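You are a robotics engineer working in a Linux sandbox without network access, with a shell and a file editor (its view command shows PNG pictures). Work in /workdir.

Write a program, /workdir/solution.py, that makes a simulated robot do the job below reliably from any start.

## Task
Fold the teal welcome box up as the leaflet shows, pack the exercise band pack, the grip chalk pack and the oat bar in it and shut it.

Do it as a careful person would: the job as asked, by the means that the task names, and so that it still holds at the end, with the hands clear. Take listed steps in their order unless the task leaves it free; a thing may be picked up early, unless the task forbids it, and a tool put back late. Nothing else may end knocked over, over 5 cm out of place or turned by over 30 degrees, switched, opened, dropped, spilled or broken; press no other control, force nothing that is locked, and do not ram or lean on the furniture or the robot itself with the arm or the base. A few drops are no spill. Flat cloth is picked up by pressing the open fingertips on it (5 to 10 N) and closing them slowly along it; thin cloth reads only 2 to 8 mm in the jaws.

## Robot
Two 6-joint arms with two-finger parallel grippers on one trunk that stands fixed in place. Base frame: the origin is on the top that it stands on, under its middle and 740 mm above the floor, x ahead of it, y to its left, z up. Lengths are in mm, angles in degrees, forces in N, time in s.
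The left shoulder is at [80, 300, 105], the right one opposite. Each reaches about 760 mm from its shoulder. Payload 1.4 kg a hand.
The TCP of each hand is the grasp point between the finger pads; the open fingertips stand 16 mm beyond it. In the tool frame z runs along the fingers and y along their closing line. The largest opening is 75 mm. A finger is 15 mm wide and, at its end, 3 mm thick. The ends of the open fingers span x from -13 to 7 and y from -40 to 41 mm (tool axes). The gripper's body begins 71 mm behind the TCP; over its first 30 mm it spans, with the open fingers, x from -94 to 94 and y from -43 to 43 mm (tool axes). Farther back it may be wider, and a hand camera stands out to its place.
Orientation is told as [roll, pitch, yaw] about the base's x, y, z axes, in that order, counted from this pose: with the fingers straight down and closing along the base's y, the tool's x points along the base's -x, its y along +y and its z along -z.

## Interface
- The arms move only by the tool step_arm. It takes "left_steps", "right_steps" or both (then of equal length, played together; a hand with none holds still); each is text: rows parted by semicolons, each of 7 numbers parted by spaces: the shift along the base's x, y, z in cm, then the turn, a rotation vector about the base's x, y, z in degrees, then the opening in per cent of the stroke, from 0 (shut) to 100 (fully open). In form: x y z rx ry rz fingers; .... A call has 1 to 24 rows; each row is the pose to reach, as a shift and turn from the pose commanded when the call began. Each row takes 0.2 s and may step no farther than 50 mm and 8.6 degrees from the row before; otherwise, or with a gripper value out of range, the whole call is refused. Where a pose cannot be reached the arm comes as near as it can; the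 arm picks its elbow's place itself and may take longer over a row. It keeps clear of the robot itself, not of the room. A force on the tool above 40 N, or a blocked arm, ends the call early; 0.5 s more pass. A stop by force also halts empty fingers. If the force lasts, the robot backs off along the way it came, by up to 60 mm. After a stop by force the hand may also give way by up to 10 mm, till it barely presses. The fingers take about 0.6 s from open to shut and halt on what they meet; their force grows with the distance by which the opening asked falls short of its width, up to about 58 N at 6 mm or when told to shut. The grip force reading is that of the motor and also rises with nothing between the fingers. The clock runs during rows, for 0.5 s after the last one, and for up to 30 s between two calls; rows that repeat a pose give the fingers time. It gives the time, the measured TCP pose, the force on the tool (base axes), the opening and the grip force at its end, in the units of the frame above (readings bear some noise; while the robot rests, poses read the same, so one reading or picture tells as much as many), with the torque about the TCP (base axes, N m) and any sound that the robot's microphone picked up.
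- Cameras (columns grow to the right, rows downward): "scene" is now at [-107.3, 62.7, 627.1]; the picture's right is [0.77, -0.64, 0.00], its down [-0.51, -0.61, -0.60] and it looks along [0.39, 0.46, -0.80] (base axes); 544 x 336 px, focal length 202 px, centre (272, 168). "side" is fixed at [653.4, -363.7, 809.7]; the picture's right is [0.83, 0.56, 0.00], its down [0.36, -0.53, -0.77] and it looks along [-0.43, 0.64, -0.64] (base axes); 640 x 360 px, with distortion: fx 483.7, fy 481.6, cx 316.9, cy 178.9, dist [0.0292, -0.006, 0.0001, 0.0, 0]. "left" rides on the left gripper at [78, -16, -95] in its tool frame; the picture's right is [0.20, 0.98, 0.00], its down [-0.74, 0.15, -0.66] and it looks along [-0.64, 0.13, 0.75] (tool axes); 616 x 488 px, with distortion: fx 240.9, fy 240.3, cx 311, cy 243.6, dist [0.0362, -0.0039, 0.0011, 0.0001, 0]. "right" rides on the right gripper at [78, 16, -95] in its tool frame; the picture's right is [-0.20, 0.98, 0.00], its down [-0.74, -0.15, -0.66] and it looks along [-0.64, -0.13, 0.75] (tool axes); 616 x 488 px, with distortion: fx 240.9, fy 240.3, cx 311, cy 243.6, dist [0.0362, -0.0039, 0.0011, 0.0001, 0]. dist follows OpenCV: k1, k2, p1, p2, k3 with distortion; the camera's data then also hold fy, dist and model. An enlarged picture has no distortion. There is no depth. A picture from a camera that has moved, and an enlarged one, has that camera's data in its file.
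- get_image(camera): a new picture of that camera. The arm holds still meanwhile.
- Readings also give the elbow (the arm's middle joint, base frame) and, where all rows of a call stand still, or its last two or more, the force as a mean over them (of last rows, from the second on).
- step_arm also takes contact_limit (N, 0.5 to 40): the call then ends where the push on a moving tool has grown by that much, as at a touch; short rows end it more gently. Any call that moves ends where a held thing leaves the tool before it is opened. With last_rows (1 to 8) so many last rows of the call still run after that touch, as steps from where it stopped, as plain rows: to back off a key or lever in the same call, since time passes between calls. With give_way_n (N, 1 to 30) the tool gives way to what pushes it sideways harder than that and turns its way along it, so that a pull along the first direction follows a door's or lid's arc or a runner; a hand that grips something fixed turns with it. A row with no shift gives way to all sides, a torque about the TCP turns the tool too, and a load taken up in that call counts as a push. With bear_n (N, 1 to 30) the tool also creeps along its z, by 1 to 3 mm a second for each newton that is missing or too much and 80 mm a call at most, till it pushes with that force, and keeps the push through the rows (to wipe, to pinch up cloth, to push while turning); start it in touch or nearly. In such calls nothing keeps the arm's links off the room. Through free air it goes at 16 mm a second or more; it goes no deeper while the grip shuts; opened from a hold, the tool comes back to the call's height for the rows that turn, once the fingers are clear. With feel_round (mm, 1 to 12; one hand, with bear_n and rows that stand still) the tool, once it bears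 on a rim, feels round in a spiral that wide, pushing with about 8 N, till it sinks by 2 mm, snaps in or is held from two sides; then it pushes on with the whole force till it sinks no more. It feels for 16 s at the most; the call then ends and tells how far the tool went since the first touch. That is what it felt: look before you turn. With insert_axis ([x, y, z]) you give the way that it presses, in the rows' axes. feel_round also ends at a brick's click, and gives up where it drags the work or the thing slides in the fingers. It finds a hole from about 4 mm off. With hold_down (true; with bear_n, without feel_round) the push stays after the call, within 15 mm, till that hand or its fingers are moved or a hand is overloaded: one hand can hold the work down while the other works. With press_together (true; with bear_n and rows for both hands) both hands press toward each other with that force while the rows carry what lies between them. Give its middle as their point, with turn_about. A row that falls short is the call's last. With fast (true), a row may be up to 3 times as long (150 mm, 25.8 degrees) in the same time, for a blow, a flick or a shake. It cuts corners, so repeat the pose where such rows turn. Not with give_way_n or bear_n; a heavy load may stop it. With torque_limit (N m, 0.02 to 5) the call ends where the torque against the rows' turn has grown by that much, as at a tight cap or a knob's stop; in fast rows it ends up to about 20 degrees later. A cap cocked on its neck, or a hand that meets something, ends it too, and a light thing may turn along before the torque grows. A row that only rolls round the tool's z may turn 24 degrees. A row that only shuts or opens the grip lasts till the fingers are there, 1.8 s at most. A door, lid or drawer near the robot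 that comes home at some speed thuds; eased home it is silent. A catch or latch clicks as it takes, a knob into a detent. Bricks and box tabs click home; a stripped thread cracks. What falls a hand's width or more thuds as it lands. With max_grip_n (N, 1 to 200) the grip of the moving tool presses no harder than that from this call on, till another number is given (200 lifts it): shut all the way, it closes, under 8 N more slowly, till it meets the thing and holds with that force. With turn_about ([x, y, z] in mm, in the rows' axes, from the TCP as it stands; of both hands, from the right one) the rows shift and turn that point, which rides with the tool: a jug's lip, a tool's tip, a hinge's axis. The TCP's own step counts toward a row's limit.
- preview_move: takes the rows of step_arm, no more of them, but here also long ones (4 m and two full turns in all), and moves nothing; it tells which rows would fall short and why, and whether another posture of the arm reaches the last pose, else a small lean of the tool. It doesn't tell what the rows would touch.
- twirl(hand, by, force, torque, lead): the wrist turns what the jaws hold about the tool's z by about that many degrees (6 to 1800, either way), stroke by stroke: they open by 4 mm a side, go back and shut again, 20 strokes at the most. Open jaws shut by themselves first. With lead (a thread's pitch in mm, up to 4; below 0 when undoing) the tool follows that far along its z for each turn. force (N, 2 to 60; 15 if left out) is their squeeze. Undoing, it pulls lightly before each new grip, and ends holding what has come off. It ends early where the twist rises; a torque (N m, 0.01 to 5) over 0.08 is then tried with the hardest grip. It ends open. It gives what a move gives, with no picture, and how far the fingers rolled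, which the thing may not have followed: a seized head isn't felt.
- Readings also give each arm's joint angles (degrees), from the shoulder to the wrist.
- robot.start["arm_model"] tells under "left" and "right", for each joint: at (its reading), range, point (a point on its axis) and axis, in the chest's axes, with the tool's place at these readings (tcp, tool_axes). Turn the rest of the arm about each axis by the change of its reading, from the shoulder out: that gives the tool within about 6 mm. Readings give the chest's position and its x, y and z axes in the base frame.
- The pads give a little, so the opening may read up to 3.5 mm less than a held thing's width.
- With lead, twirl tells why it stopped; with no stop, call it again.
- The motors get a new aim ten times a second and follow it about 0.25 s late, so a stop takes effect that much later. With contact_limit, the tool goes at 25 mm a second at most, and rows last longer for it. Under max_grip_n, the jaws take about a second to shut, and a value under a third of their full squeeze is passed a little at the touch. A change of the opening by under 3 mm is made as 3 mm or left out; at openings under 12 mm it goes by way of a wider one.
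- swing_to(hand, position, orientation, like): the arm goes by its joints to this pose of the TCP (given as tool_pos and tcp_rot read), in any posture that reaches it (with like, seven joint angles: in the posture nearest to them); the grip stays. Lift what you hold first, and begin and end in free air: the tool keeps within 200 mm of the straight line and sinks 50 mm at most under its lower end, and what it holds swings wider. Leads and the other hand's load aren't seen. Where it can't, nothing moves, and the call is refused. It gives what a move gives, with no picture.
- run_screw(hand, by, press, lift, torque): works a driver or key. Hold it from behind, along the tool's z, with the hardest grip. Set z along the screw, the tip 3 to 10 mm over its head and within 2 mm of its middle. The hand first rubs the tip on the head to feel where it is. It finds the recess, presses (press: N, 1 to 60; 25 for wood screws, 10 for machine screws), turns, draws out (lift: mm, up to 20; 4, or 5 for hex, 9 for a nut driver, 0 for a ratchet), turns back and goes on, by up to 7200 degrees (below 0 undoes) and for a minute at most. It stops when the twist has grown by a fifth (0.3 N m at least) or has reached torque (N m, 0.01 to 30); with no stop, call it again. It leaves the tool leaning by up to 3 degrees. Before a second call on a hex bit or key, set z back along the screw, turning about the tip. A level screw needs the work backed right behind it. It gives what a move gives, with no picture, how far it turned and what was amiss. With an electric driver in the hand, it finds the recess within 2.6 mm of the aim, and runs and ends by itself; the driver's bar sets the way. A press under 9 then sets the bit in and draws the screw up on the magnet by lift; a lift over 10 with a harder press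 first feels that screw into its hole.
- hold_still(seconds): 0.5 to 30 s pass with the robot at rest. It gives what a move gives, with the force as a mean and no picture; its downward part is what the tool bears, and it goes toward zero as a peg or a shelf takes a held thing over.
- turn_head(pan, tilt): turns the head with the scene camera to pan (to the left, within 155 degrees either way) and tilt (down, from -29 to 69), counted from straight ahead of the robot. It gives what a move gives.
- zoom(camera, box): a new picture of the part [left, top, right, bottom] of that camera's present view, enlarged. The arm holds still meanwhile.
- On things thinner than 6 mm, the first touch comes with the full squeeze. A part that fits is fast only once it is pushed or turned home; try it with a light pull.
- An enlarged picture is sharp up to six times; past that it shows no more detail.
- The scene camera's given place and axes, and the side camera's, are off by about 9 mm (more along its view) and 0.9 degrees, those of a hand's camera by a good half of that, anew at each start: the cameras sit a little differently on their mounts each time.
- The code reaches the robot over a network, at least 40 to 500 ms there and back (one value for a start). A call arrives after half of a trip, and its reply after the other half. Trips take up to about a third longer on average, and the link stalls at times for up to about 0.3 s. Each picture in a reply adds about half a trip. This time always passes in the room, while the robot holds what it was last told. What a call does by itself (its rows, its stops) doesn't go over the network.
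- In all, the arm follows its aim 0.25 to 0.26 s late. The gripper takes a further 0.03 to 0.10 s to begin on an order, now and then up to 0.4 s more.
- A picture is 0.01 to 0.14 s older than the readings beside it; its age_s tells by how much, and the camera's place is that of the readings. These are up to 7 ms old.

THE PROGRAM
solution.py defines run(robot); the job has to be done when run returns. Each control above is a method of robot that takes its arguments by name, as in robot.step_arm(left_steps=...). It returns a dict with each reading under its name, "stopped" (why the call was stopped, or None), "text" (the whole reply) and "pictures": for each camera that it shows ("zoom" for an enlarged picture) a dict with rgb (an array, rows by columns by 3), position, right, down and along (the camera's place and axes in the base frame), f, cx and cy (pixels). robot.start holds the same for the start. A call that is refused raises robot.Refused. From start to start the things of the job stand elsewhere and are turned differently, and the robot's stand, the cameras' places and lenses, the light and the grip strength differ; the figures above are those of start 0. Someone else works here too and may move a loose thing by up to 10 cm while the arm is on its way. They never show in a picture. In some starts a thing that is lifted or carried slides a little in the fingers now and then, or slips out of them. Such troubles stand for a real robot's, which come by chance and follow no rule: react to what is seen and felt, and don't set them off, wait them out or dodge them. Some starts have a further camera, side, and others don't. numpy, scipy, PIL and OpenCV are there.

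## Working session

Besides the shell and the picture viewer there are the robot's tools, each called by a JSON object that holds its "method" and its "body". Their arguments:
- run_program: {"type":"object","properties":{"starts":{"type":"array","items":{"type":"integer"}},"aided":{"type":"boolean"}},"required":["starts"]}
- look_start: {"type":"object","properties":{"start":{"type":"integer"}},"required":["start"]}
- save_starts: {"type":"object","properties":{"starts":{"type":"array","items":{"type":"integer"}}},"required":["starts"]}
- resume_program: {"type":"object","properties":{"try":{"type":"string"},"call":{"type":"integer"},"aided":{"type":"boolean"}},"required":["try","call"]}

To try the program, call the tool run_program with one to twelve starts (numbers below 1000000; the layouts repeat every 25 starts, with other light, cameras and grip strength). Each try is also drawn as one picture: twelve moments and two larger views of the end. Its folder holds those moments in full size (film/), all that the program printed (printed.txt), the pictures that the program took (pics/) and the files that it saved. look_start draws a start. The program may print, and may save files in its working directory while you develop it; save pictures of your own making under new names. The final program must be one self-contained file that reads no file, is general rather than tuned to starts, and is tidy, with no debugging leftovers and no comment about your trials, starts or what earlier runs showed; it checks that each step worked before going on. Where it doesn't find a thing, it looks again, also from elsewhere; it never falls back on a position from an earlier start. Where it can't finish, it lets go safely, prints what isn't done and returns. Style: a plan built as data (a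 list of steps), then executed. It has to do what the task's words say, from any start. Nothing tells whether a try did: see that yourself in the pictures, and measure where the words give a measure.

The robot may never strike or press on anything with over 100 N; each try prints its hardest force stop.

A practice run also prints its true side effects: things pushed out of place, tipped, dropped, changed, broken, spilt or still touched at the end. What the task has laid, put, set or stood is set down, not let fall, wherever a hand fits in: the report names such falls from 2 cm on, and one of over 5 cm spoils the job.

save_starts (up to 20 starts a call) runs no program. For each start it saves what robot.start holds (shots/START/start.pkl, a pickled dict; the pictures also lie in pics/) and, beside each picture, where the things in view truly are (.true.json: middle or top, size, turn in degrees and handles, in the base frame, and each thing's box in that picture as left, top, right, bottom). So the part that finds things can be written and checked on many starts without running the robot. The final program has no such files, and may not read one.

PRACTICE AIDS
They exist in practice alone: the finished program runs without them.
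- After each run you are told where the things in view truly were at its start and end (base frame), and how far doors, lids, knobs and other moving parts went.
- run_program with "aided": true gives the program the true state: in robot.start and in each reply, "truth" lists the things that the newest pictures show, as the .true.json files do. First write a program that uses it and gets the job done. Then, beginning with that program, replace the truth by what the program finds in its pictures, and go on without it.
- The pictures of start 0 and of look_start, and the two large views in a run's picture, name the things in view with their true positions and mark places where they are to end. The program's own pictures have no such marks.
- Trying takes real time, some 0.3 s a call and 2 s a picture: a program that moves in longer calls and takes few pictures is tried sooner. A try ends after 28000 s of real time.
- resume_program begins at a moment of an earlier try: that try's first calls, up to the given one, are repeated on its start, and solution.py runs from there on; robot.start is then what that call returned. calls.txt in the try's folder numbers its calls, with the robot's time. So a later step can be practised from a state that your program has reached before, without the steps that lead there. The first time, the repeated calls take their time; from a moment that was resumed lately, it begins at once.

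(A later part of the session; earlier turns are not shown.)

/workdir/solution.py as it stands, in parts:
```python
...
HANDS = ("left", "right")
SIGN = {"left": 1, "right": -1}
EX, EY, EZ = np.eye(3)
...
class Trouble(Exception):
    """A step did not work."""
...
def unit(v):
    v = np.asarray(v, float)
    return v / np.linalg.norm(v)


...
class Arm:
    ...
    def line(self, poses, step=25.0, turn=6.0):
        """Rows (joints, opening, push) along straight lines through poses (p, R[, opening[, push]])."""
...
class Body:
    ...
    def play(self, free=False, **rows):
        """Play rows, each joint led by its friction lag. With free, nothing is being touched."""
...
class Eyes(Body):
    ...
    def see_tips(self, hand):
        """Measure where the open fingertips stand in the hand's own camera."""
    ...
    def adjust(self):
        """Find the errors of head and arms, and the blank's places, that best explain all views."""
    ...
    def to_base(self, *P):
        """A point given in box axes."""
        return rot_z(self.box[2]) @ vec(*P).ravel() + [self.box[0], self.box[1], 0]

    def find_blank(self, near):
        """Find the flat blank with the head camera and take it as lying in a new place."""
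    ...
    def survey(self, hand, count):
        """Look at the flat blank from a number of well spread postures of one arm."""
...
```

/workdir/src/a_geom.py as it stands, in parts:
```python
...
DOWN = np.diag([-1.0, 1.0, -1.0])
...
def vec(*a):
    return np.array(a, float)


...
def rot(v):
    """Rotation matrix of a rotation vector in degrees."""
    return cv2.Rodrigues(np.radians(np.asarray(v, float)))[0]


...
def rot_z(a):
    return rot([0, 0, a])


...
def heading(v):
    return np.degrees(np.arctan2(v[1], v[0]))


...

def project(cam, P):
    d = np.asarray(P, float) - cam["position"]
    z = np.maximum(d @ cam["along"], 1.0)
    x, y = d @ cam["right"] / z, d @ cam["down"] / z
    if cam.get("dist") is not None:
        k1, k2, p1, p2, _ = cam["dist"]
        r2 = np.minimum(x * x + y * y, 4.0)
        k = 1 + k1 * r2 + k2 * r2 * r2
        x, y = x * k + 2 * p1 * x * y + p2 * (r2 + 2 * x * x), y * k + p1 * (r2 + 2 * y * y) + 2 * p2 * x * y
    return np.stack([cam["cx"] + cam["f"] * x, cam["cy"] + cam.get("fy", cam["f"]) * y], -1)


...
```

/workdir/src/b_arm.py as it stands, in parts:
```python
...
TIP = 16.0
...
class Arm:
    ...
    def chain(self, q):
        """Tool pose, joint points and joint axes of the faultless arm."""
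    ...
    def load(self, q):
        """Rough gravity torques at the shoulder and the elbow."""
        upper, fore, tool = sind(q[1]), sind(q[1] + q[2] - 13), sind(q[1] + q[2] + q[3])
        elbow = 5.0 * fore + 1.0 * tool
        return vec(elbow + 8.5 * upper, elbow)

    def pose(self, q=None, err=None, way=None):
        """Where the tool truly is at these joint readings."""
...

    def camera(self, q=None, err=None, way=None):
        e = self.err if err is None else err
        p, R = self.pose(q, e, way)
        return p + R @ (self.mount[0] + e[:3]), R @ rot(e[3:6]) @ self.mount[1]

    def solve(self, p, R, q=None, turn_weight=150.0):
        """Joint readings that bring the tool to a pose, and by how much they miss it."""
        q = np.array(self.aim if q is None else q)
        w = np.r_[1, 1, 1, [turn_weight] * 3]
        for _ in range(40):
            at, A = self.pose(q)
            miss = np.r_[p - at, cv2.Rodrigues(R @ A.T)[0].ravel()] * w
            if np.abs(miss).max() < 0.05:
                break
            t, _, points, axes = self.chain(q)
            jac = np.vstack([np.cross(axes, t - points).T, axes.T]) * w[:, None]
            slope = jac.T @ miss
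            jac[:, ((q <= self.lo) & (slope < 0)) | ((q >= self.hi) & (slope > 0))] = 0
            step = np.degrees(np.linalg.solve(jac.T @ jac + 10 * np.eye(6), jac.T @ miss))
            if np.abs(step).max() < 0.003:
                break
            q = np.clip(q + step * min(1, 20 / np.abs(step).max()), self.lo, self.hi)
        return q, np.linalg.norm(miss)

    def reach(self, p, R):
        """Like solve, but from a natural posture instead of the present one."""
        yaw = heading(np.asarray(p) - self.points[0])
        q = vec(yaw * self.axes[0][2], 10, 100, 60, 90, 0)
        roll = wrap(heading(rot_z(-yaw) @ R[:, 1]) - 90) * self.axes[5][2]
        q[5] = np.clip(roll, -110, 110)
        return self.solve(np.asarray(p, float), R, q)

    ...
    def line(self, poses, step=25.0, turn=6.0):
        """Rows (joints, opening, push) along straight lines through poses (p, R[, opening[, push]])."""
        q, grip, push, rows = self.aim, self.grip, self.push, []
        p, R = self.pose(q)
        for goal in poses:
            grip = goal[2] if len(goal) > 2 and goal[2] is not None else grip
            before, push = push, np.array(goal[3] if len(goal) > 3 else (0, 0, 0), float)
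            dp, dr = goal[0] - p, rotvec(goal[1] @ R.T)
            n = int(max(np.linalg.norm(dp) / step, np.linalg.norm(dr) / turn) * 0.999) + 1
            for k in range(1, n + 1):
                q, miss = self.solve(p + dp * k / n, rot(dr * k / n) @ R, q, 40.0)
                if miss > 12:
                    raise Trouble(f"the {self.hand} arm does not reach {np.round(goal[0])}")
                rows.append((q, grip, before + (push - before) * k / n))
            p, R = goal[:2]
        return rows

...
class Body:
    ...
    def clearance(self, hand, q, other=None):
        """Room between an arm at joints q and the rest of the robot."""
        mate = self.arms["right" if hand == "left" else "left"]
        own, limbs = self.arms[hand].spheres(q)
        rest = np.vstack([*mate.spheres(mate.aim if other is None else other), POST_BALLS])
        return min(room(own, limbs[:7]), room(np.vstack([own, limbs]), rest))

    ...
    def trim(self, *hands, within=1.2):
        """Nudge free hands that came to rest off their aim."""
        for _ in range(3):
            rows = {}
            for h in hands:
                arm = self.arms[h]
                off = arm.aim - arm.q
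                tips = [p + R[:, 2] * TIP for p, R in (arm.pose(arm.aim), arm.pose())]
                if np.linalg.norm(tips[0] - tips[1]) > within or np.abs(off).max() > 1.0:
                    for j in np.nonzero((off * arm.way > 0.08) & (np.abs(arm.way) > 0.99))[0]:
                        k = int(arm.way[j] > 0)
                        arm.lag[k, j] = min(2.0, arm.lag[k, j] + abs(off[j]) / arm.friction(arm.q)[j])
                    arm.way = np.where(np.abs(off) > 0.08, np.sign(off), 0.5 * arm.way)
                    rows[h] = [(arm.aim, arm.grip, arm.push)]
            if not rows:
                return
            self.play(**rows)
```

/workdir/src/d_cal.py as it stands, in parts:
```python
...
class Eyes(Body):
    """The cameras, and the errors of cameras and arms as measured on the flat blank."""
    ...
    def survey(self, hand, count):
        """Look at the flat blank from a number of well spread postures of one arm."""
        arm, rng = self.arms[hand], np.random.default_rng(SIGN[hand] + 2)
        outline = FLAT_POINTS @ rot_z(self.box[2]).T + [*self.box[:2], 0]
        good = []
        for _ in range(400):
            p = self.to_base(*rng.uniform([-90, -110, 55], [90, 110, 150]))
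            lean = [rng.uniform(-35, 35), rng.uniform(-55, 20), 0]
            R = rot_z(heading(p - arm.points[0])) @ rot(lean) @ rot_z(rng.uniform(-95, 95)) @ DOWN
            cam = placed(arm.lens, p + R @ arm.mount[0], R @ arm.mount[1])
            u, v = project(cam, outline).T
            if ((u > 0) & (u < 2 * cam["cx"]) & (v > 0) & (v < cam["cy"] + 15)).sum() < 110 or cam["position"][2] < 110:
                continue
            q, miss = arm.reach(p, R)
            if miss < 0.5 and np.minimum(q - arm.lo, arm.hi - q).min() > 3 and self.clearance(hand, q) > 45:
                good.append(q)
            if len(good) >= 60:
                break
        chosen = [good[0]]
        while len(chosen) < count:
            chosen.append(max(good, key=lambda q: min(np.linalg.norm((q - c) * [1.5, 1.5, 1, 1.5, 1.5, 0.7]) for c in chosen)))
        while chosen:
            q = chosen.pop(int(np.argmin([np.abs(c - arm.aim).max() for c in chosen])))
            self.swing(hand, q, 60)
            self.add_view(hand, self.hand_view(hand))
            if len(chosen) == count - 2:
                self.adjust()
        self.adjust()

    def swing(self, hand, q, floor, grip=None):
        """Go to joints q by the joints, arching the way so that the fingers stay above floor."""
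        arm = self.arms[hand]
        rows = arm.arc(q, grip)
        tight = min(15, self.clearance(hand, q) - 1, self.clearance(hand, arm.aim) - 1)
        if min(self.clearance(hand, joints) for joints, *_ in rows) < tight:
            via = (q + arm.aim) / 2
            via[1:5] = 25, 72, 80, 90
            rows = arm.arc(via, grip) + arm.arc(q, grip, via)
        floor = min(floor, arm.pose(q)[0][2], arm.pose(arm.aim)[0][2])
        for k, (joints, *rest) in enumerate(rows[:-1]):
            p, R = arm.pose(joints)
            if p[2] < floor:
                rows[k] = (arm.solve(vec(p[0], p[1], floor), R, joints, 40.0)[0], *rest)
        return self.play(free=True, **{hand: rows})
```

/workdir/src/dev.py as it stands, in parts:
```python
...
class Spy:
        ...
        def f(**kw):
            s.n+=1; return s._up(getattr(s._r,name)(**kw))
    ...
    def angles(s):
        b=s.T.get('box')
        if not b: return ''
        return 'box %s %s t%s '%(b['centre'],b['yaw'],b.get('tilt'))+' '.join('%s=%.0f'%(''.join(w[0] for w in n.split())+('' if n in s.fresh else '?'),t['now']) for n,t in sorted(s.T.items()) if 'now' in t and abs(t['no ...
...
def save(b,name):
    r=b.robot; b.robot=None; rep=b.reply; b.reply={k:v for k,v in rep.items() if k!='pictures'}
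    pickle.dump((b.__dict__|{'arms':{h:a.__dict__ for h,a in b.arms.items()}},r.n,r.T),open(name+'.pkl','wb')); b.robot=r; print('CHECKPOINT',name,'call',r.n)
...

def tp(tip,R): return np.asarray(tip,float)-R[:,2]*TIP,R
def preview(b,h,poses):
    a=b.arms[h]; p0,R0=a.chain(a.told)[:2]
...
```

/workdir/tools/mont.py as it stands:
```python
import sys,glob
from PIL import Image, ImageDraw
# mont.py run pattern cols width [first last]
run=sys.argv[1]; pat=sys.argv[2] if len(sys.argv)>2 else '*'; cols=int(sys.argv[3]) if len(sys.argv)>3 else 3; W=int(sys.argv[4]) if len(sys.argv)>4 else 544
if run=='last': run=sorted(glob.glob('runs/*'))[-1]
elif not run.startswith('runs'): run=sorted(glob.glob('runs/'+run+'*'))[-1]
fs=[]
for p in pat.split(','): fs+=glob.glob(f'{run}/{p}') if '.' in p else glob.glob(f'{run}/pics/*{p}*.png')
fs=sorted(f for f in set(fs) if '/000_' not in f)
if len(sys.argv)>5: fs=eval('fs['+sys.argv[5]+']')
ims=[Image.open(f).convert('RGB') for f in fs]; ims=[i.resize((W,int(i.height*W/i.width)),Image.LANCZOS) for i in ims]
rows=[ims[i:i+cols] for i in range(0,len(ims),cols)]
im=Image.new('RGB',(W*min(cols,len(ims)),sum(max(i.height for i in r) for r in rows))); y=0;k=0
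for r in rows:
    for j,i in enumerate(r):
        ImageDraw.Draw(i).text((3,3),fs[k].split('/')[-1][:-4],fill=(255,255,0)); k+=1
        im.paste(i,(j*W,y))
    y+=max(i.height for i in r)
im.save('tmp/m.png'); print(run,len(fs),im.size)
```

```bash
cd /workdir
python3 - <<'EOF'
s=open('src/b_arm.py').read()
s=s.replace('''    def camera(self''','''    def tip(self, q=None):
        """The point between the fingertips, and the tool's axes."""
        p, R = self.pose(q)
        return p + R[:, 2] * TIP, R

    def camera(self''')
s=s.replace('''bring the tool to a pose, and''','''bring the fingertips to a pose, and''')
s=s.replace("at, A = self.pose(q)\n            miss","at, A = self.tip(q)\n            miss")
s=s.replace("t, _, points, axes = self.chain(q)\n            jac = np.vstack([np.cross(axes, t - points).T","t, A, points, axes = self.chain(q)\n            jac = np.vstack([np.cross(axes, t + A[:, 2] * TIP - points).T")
s=s.replace("        p, R = self.pose(q)\n        for goal in poses:","        p, R = self.tip(q)\n        for goal in poses:")
s=s.replace('''                tips = [p + R[:, 2] * TIP for p, R in (arm.pose(arm.aim), arm.pose())]
                if np.linalg.norm(tips[0] - tips[1]) > within''','''                if np.linalg.norm(arm.tip(arm.aim)[0] - arm.tip()[0]) > within''')
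s=s.replace('''        yaw = heading(np.asarray(p) - self.points[0])
''','''        yaw = heading(p - 190 * R[:, 2] - self.points[0])
''')
open('src/b_arm.py','w').write(s)
s=open('src/d_cal.py').read()
s=s.replace("q, miss = arm.reach(p, R)","q, miss = arm.reach(p + R[:, 2] * TIP, R)")
s=s.replace("floor = min(floor, arm.pose(q)[0][2], arm.pose(arm.aim)[0][2])","floor = min(floor, arm.tip(q)[0][2], arm.tip(arm.aim)[0][2])").replace("p, R = arm.pose(joints)","p, R = arm.tip(joints)")
s=s.replace("self.swing(hand, q, 60)","self.swing(hand, q, 45)")
open('src/d_cal.py','w').write(s)
s=open('src/dev.py').read()
s=s.replace("def tp(tip,R): return np.asarray(tip,float)-R[:,2]*TIP,R\n","")
open('src/dev.py','w').write(s)
s=open('src/a_geom.py').read()
s=s.replace('''def project(cam''','''def pointing(azimuth, tilt, roll):
    """Tool axes: the fingers lean by tilt toward azimuth. At roll 0 they close in the plane of that lean,
    with the camera to the right of it."""
    return rot_z(azimuth) @ rot([0, -tilt, 0]) @ rot_z(90 + roll) @ DOWN


def project(cam''')
open('src/a_geom.py','w').write(s)
EOF
cat > tools/off.py <<'EOF'
import pickle,sys
src=''.join(open('/workdir/src/'+f).read() for f in ('a_geom.py','b_arm.py','c_vis.py','d_cal.py','dev.py'))
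exec(src)
class Fake: pass
def fake(n=0):
    r=Fake(); r.start=pickle.load(open(f'/workdir/shots/{n}/start.pkl','rb')); return Eyes(r)
EOF
cat > tmp/a.py <<'EOF'
exec(open('/workdir/tools/off.py').read())
b=fake(); L=b.arms['left']
print(L.lo,L.hi); print(L.points, L.tcp)
print(pointing(-90,30,0))
for p,az,t in (((420,50,-5),-90,90),((420,50,-5),-90,80),((400,50,-5),-80,90),((372,50,78),-90,90),((330,50,89),-90,85),((297,50,70),-110,65),((280,50,45),-120,55),((255,50,32),-120,45),((120,45,0),-90,10),((120,45,0),0,10),((310,130,35),-110,45),((270,55,35),-45,45),((240,215,0),-90,5),((240,0,120),-90,30),((240,0,120),0,30),((290,80,200),-90,60),((290,80,200),-90,90)):
  for roll in (0,180):
    q,m=L.reach(vec(*p),pointing(az,t,roll)); print(p,az,t,roll,q,round(m,1),round(b.clearance('left',q)))
EOF
python3 tmp/a.py
```

```text
[-146.5  -86.5    3.5  -86.5    3.5 -116.5] [171.5 116.5 173.5  86.5 176.5 116.5]
[[ 60.  300.   64.1]
 [ 80.  299.7 105. ]
 [191.9 298.5 344.1]
 [444.  295.6 351.7]
 [482.5 295.2 277.2]
 [442.5 295.2 242.4]] [396.8 293.3 112. ]
[[-1.   0.   0. ]
 [-0.   0.9 -0.5]
 [-0.  -0.5 -0.9]]
(420, 50, -5) -90 90 0 [  9.5  61.1 113.1 -84.2   9.5  90. ] 0.0 174
(420, 50, -5) -90 90 180 [  8.   62.8  90.9  86.5   3.5 116.5] 33.6 191
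(420, 50, -5) -90 80 0 [  9.9  46.9 111.6 -22.7  14.   45.1] 0.0 175
(420, 50, -5) -90 80 180 [  13.1   42.2  138.7  -62.8   16.5 -116.5] 7.8 132
(400, 50, -5) -80 90 0 [ 10.1  54.9 127.4 -86.5  19.7  84.4] 5.4 156
(400, 50, -5) -80 90 180 [  7.1  60.4  96.6  86.2   3.5 116.5] 57.4 186
(372, 50, 78) -90 90 0 [ 10.8  39.3 130.8 -80.2  10.8  90. ] 0.0 150
(372, 50, 78) -90 90 180 [  8.6  42.6 108.8  86.5   3.5 116.5] 38.6 165
(330, 50, 89) -90 85 0 [ 12.3  22.7 139.8 -50.1  13.3  68.2] 0.0 130
(330, 50, 89) -90 85 180 [  16.8   12.5  160.8  -66.5   17.5 -106.1] 0.0 63
(297, 50, 70) -110 65 0 [ 18.2  26.1 106.4  51.5  25.1  -4.4] 0.0 137
(297, 50, 70) -110 65 180 [ 11.4  36.  114.6  86.5  18.  116.5] 49.0 143
(280, 50, 45) -120 55 0 [ 23.2  29.2 101.2  59.2  35.6 -11.7] 0.0 136
(280, 50, 45) -120 55 180 [ 13.2  37.4 109.8  85.1  30.3 116.5] 58.2 152
(255, 50, 32) -120 45 0 [ 28.3  21.4 109.8  50.5  45.   -2.4] 0.0 131
(255, 50, 32) -120 45 180 [ 13.4  33.4 116.3  77.8  34.5 116.5] 80.1 147
(120, 45, 0) -90 10 0 [ 65.   -2.  133.2  39.7  85.8  65.4] 0.1 42
(120, 45, 0) -90 10 180 [ 85.9  -7.3 138.1  39.3  89.3 -94. ] 0.0 44
(120, 45, 0) 0 10 0 [ 50.4 -10.9 143.6  41.6  78.8 116.5] 89.3 95
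(120, 45, 0) 0 10 180 [ 84.6  11.4 118.3  49.4 100.   -5.5] 0.0 45
(310, 130, 35) -110 45 0 [ 10.8  23.7 105.9  59.5  45.7 -12.9] 0.0 120
(310, 130, 35) -110 45 180 [ -3.9  29.8 116.5  78.3  40.1 116.5] 66.4 143
(270, 55, 35) -45 45 0 [ 39.3 -20.  156.6  -1.4  86.   86. ] 0.0 79
(270, 55, 35) -45 45 180 [ 64.6 -16.7 154.2  -0.8 103.7 -75.9] 0.0 87
(240, 215, 0) -90 5 0 [ 17.2  -2.8 133.2  48.1  85.2  17.2] 0.0 51
(240, 215, 0) -90 5 180 [  52.6  -24.6  151.3   49.9   98.4 -116.5] 48.6 62
(240, 0, 120) -90 30 0 [ 43.    1.7 107.1  49.7  68.6  47.1] 0.0 160
(240, 0, 120) -90 30 180 [  58.3  -12.2  120.3   45.3   75.8 -116.5] 5.4 157
(240, 0, 120) 0 30 0 [ 54.  -12.  119.8  46.2 101.5 116.5] 72.6 168
(240, 0, 120) 0 30 180 [ 75.5  16.   89.6  66.3 119.  -16.6] 0.0 124
(290, 80, 200) -90 60 0 [ 12.8  -3.8 109.4  53.4  32.4  24.4] 0.0 132
(290, 80, 200) -90 60 180 [  27.7  -36.8  138.1   27.2   44.5 -116.5] 35.4 134
(290, 80, 200) -90 90 0 [  7.8  -1.  146.9 -55.9   7.8  90. ] 0.0 109
(290, 80, 200) -90 90 180 [  4.7   8.8 131.6  86.5   3.5 116.5] 59.1 107
```

```bash
cd /workdir; python3 tools/mont.py 020 zoom 3 544 0:6
```

```text
runs/020_start0 6 (1632, 672)
```

View /workdir/tmp/m.png

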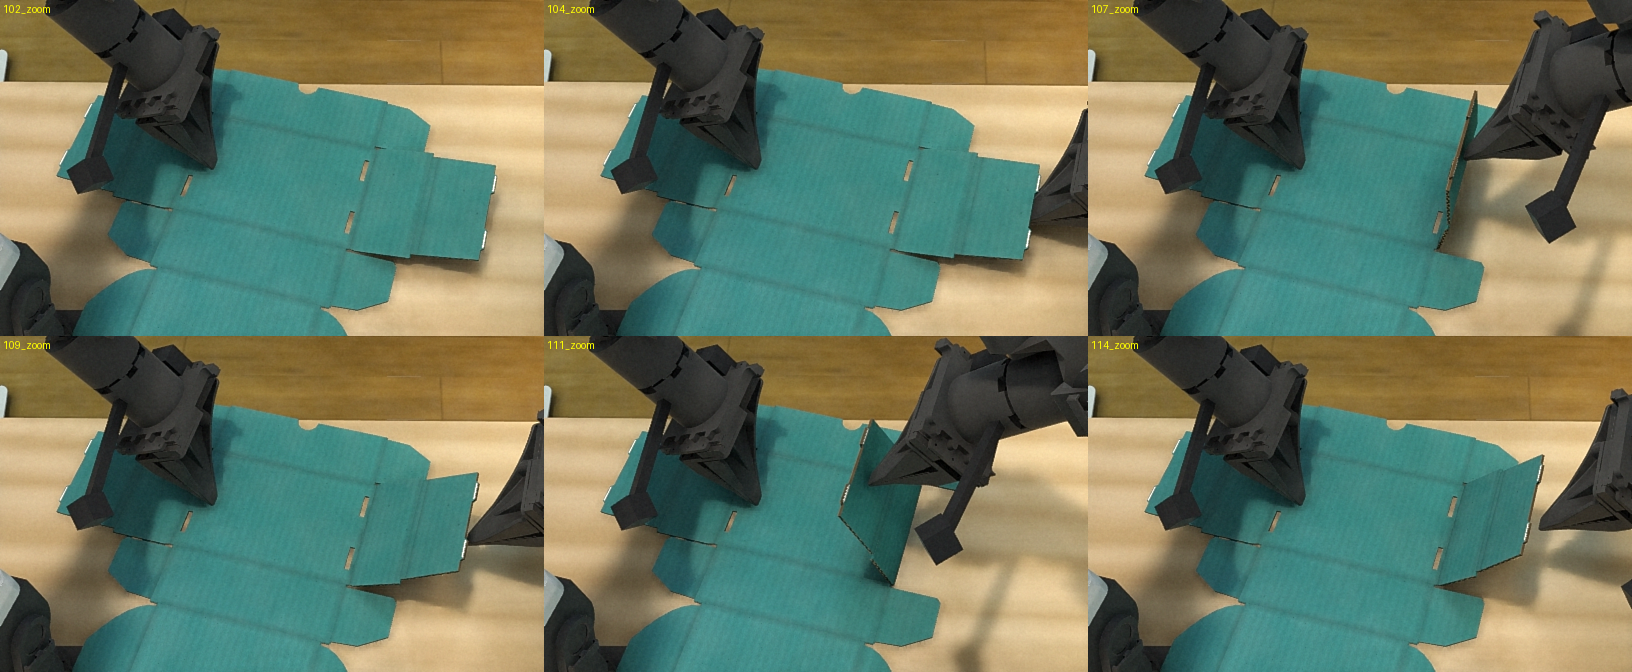

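```bash
cd /workdir; cat > src/e_act.py <<'EOF'


# ------------------------------------------------------------------- motions

PLACE = vec(238, 0, 180)
PARK = {"left": (vec(230, 335, 70), pointing(-90, 0, 90)), "right": (vec(230, -335, 70), pointing(90, 0, -90))}


def hand_axes(hand, azimuth, tilt, roll=0):
    """Tool axes as given for the left hand; the right hand's are their mirror image."""
    s = SIGN[hand]
    return pointing(s * azimuth, tilt, roll if s > 0 else 180 - roll)


class Hands(Eyes):
    """The basic motions."""

    def go(self, hand, p, R, grip=None, floor=60):
        q, miss = self.arms[hand].reach(p, R)
        if miss > 8:
            raise Trouble(f"the {hand} arm does not reach {np.round(p)}")
        self.swing(hand, q, floor, grip)

    def park(self, *hands):
        for h in hands:
            self.go(h, vec(230, 335 * SIGN[h], 70), hand_axes(h, -90, 0, 0), None, 70)

    def shove(self, turn, goal):
        """Press the flat blank with both hands and slide it: it turns by turn and its floor comes to goal."""
        middle = vec(-15, 0, 0)
        start, end = self.to_base(middle), vec(*goal[:2], 0) + rot_z(self.box[2] + turn) @ middle
        n = int(max(np.linalg.norm(end - start) / 14, abs(turn) / 6)) + 2
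        axes = {h: hand_axes(h, -90, 14) for h in HANDS}

        def spot(h, t, z):
            return start + (end - start) * t + rot_z(turn * (t - 0.5)) @ EY * 72 * SIGN[h] + EZ * z

        for h in sorted(HANDS, key=lambda h: -SIGN[h] * start[1]):
            self.go(h, spot(h, 0, 35), axes[h], 0)
        self.play(**{h: self.arms[h].line([(spot(h, 0, 10), axes[h]), (spot(h, 0, 1), axes[h], 0, -6 * EZ)], 8) for h in HANDS})
        for k in range(0, n, 4):
            rows = {}
            for h in HANDS:
                z, ts = self.arms[h].tip()[0][2], np.arange(k + 1, min(k + 4, n) + 1) / n
                rows[h] = self.arms[h].line([(spot(h, t, z), axes[h], 0, 3.5 * unit(spot(h, t, 0) - spot(h, t - 0.01, 0)) - 7 * EZ) for t in ts])
            if self.play(**rows):
                break
        self.play(**{h: self.arms[h].line([(p, axes[h]), (p + EZ * 50, axes[h])]) for h in HANDS for p in [self.arms[h].tip()[0]]})

    def lay_out(self):
        """Bring the flat blank between the arms, with its front wall toward the robot."""
        near = vec(170, 200, 0)
        for _ in range(7):
            self.find_blank(near)
            turn = (PLACE[2] - self.box[2] + 90) % 360 - 90
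            print(self.box, self.robot.angles())
            if abs(turn) < 4 and np.abs(self.box[:2] - PLACE[:2]).max() < 7:
                return
            self.shove(turn / np.ceil(abs(turn) / 105), PLACE)
            self.park(*HANDS)
            near = vec(*PLACE[:2], 0)
        raise Trouble("the flat box does not slide into place")
EOF
sed -i '/^PARK = /d' src/e_act.py
cat > exp/e8.py <<'EOF'
def run(robot):
    b=Hands(Spy(robot)); L=b.arms['left']; A=b.arms['right']
    b.play(free=True,left=L.line([(vec(240,420,110),rot_z(30)@DOWN)]),right=A.line([(vec(250,-330,85),rot_z(60)@DOWN)]))
    b.lay_out()
    for h in HANDS:
        b.play(**{h:b.arms[h].line([(*b.arms[h].tip(),100)]*3)}); print(b.see_tips(h))
    for h in HANDS:
        b.survey(h,7); b.park(h)
    print(b.box,b.places,b.head_err,L.err,A.err,len(b.views),sep='\n'); f=b.adjust(); print(f.cost,len(f.fun))
    save(b,'cal')
EOF
cat > mk.sh <<'EOF'
#!/bin/bash
cd /workdir; cat src/[a-z]_*.py src/dev.py "$@" > solution.py && python3 -m py_compile solution.py
EOF
./mk.sh exp/e8.py
```

```text
(no output)
```

{"method": "run_program", "body": {"starts": [0], "aided": true}}

```text
start 0: the program crashed; ended at 144 s after 89 calls; force stops 0; side effects: none; picture: runs/021_start0/film.png
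truly, at the start (base frame, mm): teal welcome box middle [217.0, 220.0, 2.0], turned 87.0 degrees; exercise band pack middle [54.0, 572.0, 17.0], turned 91.0 degrees; teal welcome box inside top [213.0, 220.0, 3.0], turned 87.0 degrees; grip chalk pack middle [143.0, 567.0, 17.0], turned 87.0 degrees; oat bar middle [228.0, 563.0, 16.0], turned 84.0 degrees; teal welcome box right front ear middle [304.0, 323.0, 2.0], turned to -0.0 degrees (shut 90.0, open 0.0); teal welcome box front wall middle [299.0, 215.0, 2.0], turned to 0.0 degrees (shut 90.0, open 0.0); teal welcome box right outer wall middle [223.0, 337.0, 2.0], turned to -0.0 degrees (shut 90.0, open 0.0); teal welcome box right wall top middle [225.0, 369.0, 2.0], turned to 0.0 degrees (shut 90.0, open 0.0); teal welcome box right inner wall middle [227.0, 401.0, 2.0], turned to 0.0 degrees (shut 90.0, open 0.0); teal welcome box left front ear middle [292.0, 106.0, 2.0], turned to -0.0 degrees (shut 90.0, open 0.0); teal welcome box right back ear middle [141.0, 333.0, 2.0], turned to 0.0 degrees (shut 90.0, open 0.0); teal welcome box left outer wall middle [210.0, 102.0, 2.0], turned to -0.0 degrees (shut 90.0, open 0.0); teal welcome box back wall middle [133.0, 225.0, 2.0], turned to -0.0 degrees (shut 90.0, open 0.0); teal welcome box left wall top middle [208.0, 70.0, 2.0], turned to 0.0 degrees (shut 90.0, open 0.0); teal welcome box left inner wall middle [206.0, 38.0, 2.0], turned to 0.0 degrees (shut 90.0, open 0.0)
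truly, at the end (base frame, mm): teal welcome box middle [241.0, 9.0, 2.0], turned -107.0 degrees; exercise band pack middle [54.0, 572.0, 17.0], turned 91.0 degrees; teal welcome box inside top [245.0, 8.0, 3.0], turned -107.0 degrees; grip chalk pack middle [143.0, 567.0, 17.0], turned 87.0 degrees; oat bar middle [228.0, 563.0, 16.0], turned 84.0 degrees; teal welcome box left inner wall middle [293.0, 183.0, 2.0], turned to -0.0 degrees (shut 90.0, open 0.0); teal welcome box right inner wall middle [189.0, -165.0, 2.0], turned to 0.0 degrees (shut 90.0, open 0.0); teal welcome box left wall top middle [284.0, 153.0, 2.0], turned to 0.2 degrees (shut 90.0, open 0.0); teal welcome box right wall top middle [198.0, -134.0, 2.0], turned to 0.0 degrees (shut 90.0, open 0.0); teal welcome box left front ear middle [194.0, 137.0, 2.0], turned to 0.5 degrees (shut 90.0, open 0.0); teal welcome box right back ear middle [288.0, -118.0, 2.0], turned to 0.6 degrees (shut 90.0, open 0.0); teal welcome box left outer wall middle [275.0, 122.0, 2.0], turned to 0.0 degrees (shut 90.0, open 0.0); teal welcome box right outer wall middle [207.0, -103.0, 2.0], turned to 0.1 degrees (shut 90.0, open 0.0); teal welcome box right lid wing middle [371.0, -132.0, 2.0], turned to 0.5 degrees (shut 90.0, open 0.0); welcome box board middle [148.0, 567.0, 4.0], turned 87.0 degrees; teal welcome box left back ear middle [350.0, 90.0, 2.0], turned to 0.5 degrees (shut 90.0, open 0.0)
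truly, parts that move: teal welcome box right front ear turns from 90 (shut) to 0 (open) degrees: -0 at the start, -0 to 0.1 on the way, 0.1 at the end; teal welcome box front wall turns from 90 (shut) to 0 (open) degrees: 0 at the start, 0 to 0.3 on the way, 0.3 at the end; teal welcome box right outer wall turns from 90 (shut) to 0 (open) degrees: -0 at the start, -0 to 0.3 on the way, 0.1 at the end; teal welcome box right wall top turns from 90 (shut) to 0 (open) degrees: 0 at the start, 0 to 0 on the way, 0 at the end; teal welcome box right inner wall turns from 90 (shut) to 0 (open) degrees: 0 at the start, 0 to 0 on the way, 0 at the end; teal welcome box left front ear turns from 90 (shut) to 0 (open) degrees: -0 at the start, -0 to 0.5 on the way, 0.5 at the end; teal welcome box right back ear turns from 90 (shut) to 0 (open) degrees: 0 at the start, 0 to 0.7 on the way, 0.6 at the end; teal welcome box left outer wall turns from 90 (shut) to 0 (open) degrees: -0 at the start, -0 to 0.3 on the way, 0 at the end
[214.6 210.5  -3.6] box [217.0, 220.0, 2.0] 87.0 t0 
[197.3  19.5  50.1] box [207.0, 22.0, 2.0] 140.0 t0 
[207.9   3.   70.6] box [221.0, 4.0, 2.0] 161.0 t0 
[216.2   0.2  83.1] box [231.0, 1.0, 2.0] 173.0 t0 
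[227.5  10.5 102.4] box [242.0, 13.0, 2.0] -167.0 t0 rbe=1
[231.   12.5 128.3] box [245.0, 16.0, 2.0] -141.0 t0 rbe=1
[226.8  10.4 151.7] box [240.0, 14.0, 2.0] -118.0 t0 rbe=1
Traceback (most recent call last):
  File "solution.py", line 771, in run
    b.lay_out()
    ~~~~~~~~~^^
  File "solution.py", line 722, in lay_out
    raise Trouble("the flat box does not slide into place")
<run_path>.Trouble: the flat box does not slide into place
```

```bash
cd /workdir; python3 tools/mont.py 021 zoom 4 400
```

```text
runs/021_start0 7 (1600, 494)
```

View /workdir/tmp/m.png

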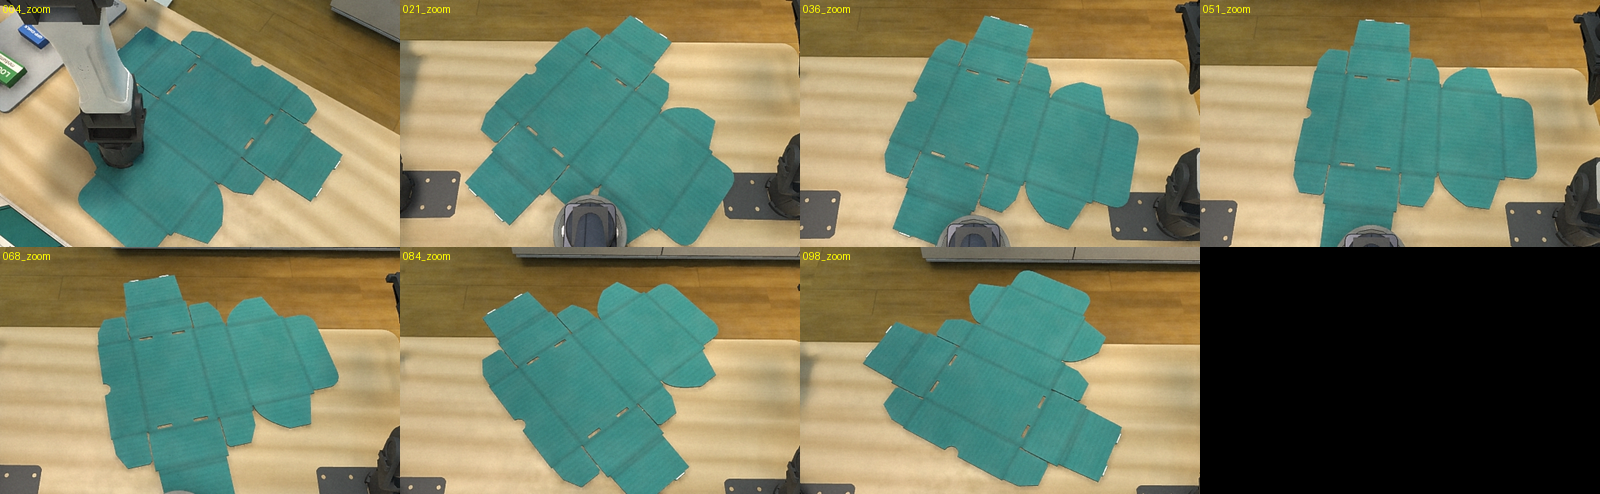

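```bash
cd /workdir; python3 - <<'EOF'
s=open('src/e_act.py').read()
a=s.index("    def shove"); 
s=s[:a]+'''    def shove(self, goal):
        """Press the flat blank with both hands and slide it to goal (x, y, yaw), if two good spots to press are found."""
        def spot(point, t, z=0):
            x, y, yaw = self.box + (goal - self.box) * t
            return rot_z(yaw) @ vec(*point, 0) + [x, y, z]

        def fits(hand, point):
            ways = [spot(point, t) for t in np.linspace(0, 1, 5)]
            return all(125 < x < 312 and np.hypot(x - 60, y - 300 * SIGN[hand]) > 185 and -170 < y * SIGN[hand] < 330 for x, y, _ in ways)

        pairs = [(a, b) for a in PRESS_SPOTS if fits("left", a) for b in PRESS_SPOTS if fits("right", b)
                 if min((spot(a, t) - spot(b, t))[1] for t in (0, 1)) > 130 and np.linalg.norm(a - b) > 200]
        if not pairs:
            return False
        points = dict(zip(HANDS, max(pairs, key=lambda pair: np.linalg.norm(pair[0] - pair[1]))))
        n = int(max(np.linalg.norm(spot(p, 1) - spot(p, 0)) for p in points.values()) / 14) + 1
        axes = {h: hand_axes(h, -90, 14) for h in HANDS}
        for h in HANDS:
            self.go(h, spot(points[h], 0, 35), axes[h], 0)
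        self.play(**{h: self.arms[h].line([(spot(p, 0, 10), axes[h]), (spot(p, 0, 1), axes[h], 0, -6 * EZ)], 8) for h, p in points.items()})
        for k in range(0, n, 4):
            rows = {}
            for h, p in points.items():
                z, ts = self.arms[h].tip()[0][2], np.arange(k + 1, min(k + 4, n) + 1) / n
                rows[h] = self.arms[h].line([(spot(p, t, z), axes[h], 0, 4 * unit(spot(p, t) - spot(p, t - 0.01)) - 7 * EZ) for t in ts])
            if self.play(**rows):
                break
        self.play(**{h: self.arms[h].line([(p, axes[h]), (p + EZ * 50, axes[h])]) for h in HANDS for p in [self.arms[h].tip()[0]]})
        return True

    def lay_out(self):
        """Bring the flat blank between the arms, with its front wall toward the robot."""
        near = vec(170, 200, 0)
        for _ in range(10):
            self.find_blank(near)
            turn = (PLACE[2] - self.box[2] + 90) % 360 - 90
            print(self.box, self.robot.angles()[:40])
            if abs(turn) < 4 and np.abs(self.box[:2] - PLACE[:2]).max() < 7:
                return
            goals = [vec(*PLACE[:2], self.box[2] + turn)]
            goals += [vec(x, y, self.box[2] + part * np.sign(turn)) for part in (90, 75, 60, 45, 30, 15, 0) if part < abs(turn)
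                      for x, y in ((220, 0), (220, 50), (190, 30), (245, 30), self.box[:2])]
            if not any(self.shove(goal) for goal in goals):
                break
            self.park(*HANDS)
            near = vec(*PLACE[:2], 0)
        raise Trouble("the flat box does not slide into place")
'''
s=s.replace('''PLACE = vec(238, 0, 180)
''','''PLACE = vec(238, 0, 180)
PRESS_SPOTS = [vec(x, y * s) for s in (1, -1) for x, y in (
    (0, 180), (0, 120), (30, 120), (-30, 120), (80, 105), (82, 55), (80, 0), (-82, 55), (-80, 105), (-140, 50), (-190, 50), (-190, 0), (-240, 30))]
''')
open('src/e_act.py','w').write(s)
EOF
./mk.sh exp/e8.py
```

```text
(no output)
```

{"method": "run_program", "body": {"starts": [0], "aided": true}}

```text
start 0: the program ran to its end; ended at 174 s after 111 calls; force stops 0; side effects: none; picture: runs/022_start0/film.png
truly, at the start (base frame, mm): teal welcome box middle [217.0, 220.0, 2.0], turned 87.0 degrees; exercise band pack middle [54.0, 572.0, 17.0], turned 91.0 degrees; teal welcome box inside top [213.0, 220.0, 3.0], turned 87.0 degrees; grip chalk pack middle [143.0, 567.0, 17.0], turned 87.0 degrees; oat bar middle [228.0, 563.0, 16.0], turned 84.0 degrees; teal welcome box right front ear middle [304.0, 323.0, 2.0], turned to -0.0 degrees (shut 90.0, open 0.0); teal welcome box front wall middle [299.0, 215.0, 2.0], turned to 0.0 degrees (shut 90.0, open 0.0); teal welcome box right outer wall middle [223.0, 337.0, 2.0], turned to -0.0 degrees (shut 90.0, open 0.0); teal welcome box right wall top middle [225.0, 369.0, 2.0], turned to 0.0 degrees (shut 90.0, open 0.0); teal welcome box right inner wall middle [227.0, 401.0, 2.0], turned to 0.0 degrees (shut 90.0, open 0.0); teal welcome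 box left front ear middle [292.0, 106.0, 2.0], turned to -0.0 degrees (shut 90.0, open 0.0); teal welcome box right back ear middle [141.0, 333.0, 2.0], turned to 0.0 degrees (shut 90.0, open 0.0); teal welcome box left outer wall middle [210.0, 102.0, 2.0], turned to -0.0 degrees (shut 90.0, open 0.0); teal welcome box back wall middle [133.0, 225.0, 2.0], turned to -0.0 degrees (shut 90.0, open 0.0); teal welcome box left wall top middle [208.0, 70.0, 2.0], turned to 0.0 degrees (shut 90.0, open 0.0); teal welcome box left inner wall middle [206.0, 38.0, 2.0], turned to 0.0 degrees (shut 90.0, open 0.0)
truly, at the end (base frame, mm): teal welcome box middle [245.0, 3.0, 2.0], turned -91.0 degrees; exercise band pack middle [54.0, 572.0, 17.0], turned 91.0 degrees; teal welcome box inside top [249.0, 3.0, 3.0], turned -91.0 degrees; grip chalk pack middle [143.0, 567.0, 17.0], turned 87.0 degrees; oat bar middle [228.0, 563.0, 16.0], turned 84.0 degrees; teal welcome box right inner wall middle [240.0, -178.0, 2.0], turned to 0.1 degrees (shut 90.0, open 0.0); teal welcome box left inner wall middle [249.0, 185.0, 2.0], turned to 0.1 degrees (shut 90.0, open 0.0); teal welcome box right wall top middle [241.0, -147.0, 2.0], turned to -0.1 degrees (shut 90.0, open 0.0); teal welcome box left wall top middle [248.0, 153.0, 2.0], turned to -0.1 degrees (shut 90.0, open 0.0); teal welcome box left outer wall middle [248.0, 121.0, 2.0], turned to 0.0 degrees (shut 90.0, open 0.0); teal welcome box right outer wall middle [242.0, -114.0, 2.0], turned to 0.0 degrees (shut 90.0, open 0.0); teal welcome box left front ear middle [166.0, 114.0, 2.0], turned to 0.3 degrees (shut 90.0, open 0.0); teal welcome box right back ear middle [324.0, -107.0, 2.0], turned to 0.2 degrees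 (shut 90.0, open 0.0); welcome box board middle [148.0, 567.0, 4.0], turned 87.0 degrees; teal welcome box right front ear middle [160.0, -103.0, 2.0], turned to 0.1 degrees (shut 90.0, open 0.0); teal welcome box left back ear middle [329.0, 110.0, 2.0], turned to 0.3 degrees (shut 90.0, open 0.0)
truly, parts that move: teal welcome box right front ear turns from 90 (shut) to 0 (open) degrees: -0 at the start, -0 to 0.1 on the way, 0.1 at the end; teal welcome box front wall turns from 90 (shut) to 0 (open) degrees: 0 at the start, 0 to 0.2 on the way, 0.2 at the end; teal welcome box right outer wall turns from 90 (shut) to 0 (open) degrees: -0 at the start, -0.1 to -0 on the way, 0 at the end; teal welcome box right wall top turns from 90 (shut) to 0 (open) degrees: 0 at the start, -0.1 to 0.7 on the way, -0.1 at the end; teal welcome box right inner wall turns from 90 (shut) to 0 (open) degrees: 0 at the start, 0 to 0.1 on the way, 0.1 at the end; teal welcome box left front ear turns from 90 (shut) to 0 (open) degrees: -0 at the start, -0 to 0.3 on the way, 0.3 at the end; teal welcome box right back ear turns from 90 (shut) to 0 (open) degrees: 0 at the start, 0 to 0.2 on the way, 0.2 at the end; teal welcome box left outer wall turns from 90 (shut) to 0 (open) degrees: -0 at the start, -0.1 to 0.1 on the way, 0 at the end
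[214.5 210.6  -3.6] box [217.0, 220.0, 2.0] 87.0 t0 
[167.8  58.2  44.6] box [174.0, 61.0, 2.0] 135.0 t0 
[169.8  34.7  80.2] box [180.0, 37.0, 2.0] 171.0 t0 
[151.2  44.9 121.1] box [162.0, 48.0, 2.0] -149.0 t0 
[193.9  12.9 156. ] box [205.0, 17.0, 2.0] -114.0 t0 
[223.4   5.2 175.6] box [233.0, 9.0, 2.0] -94.0 t0 rwt=1
[234.9  -0.  178.2] box [245.0, 3.0, 2.0] -91.0 t0 
True
True
[240.7   0.3 177.9]
[array([215.4, 214.3,  -4. ]), array([171.6,  59. ,  44.2]), array([176.1,  34.3,  79.8]), array([159. ,  45.2, 120.8]), array([200.7,  13.6, 155.6]), array([229.5,   5.7, 175.3]), array([240.7,   0.3, 177.9])]
[-2.1 -4.8 -0.3 -0.7  0.7  0.1]
[ -3.6  -4.8   2.9   0.1  -0.3  -0.1   0.4   0.8  -0.1  -2.6  -0.8   0.8 -11.9   2.9   2.2   0.5  -1.2  -0.   -0.    0.3  -0.1   0.4   0.7   0.4  -0.1  -0.2]
[ 3.1  4.1  2.8  0.6 -0.1  0.5 -1.1  0.8  0.1  3.4 -2.1  0.2  6.8 -4.6 -3.  -0.8 -1.3 -0.1  0.1  0.  -0.   1.   0.3  0.3  0.   0.1]
21
146.88136696938966 192
CHECKPOINT cal call 111
```

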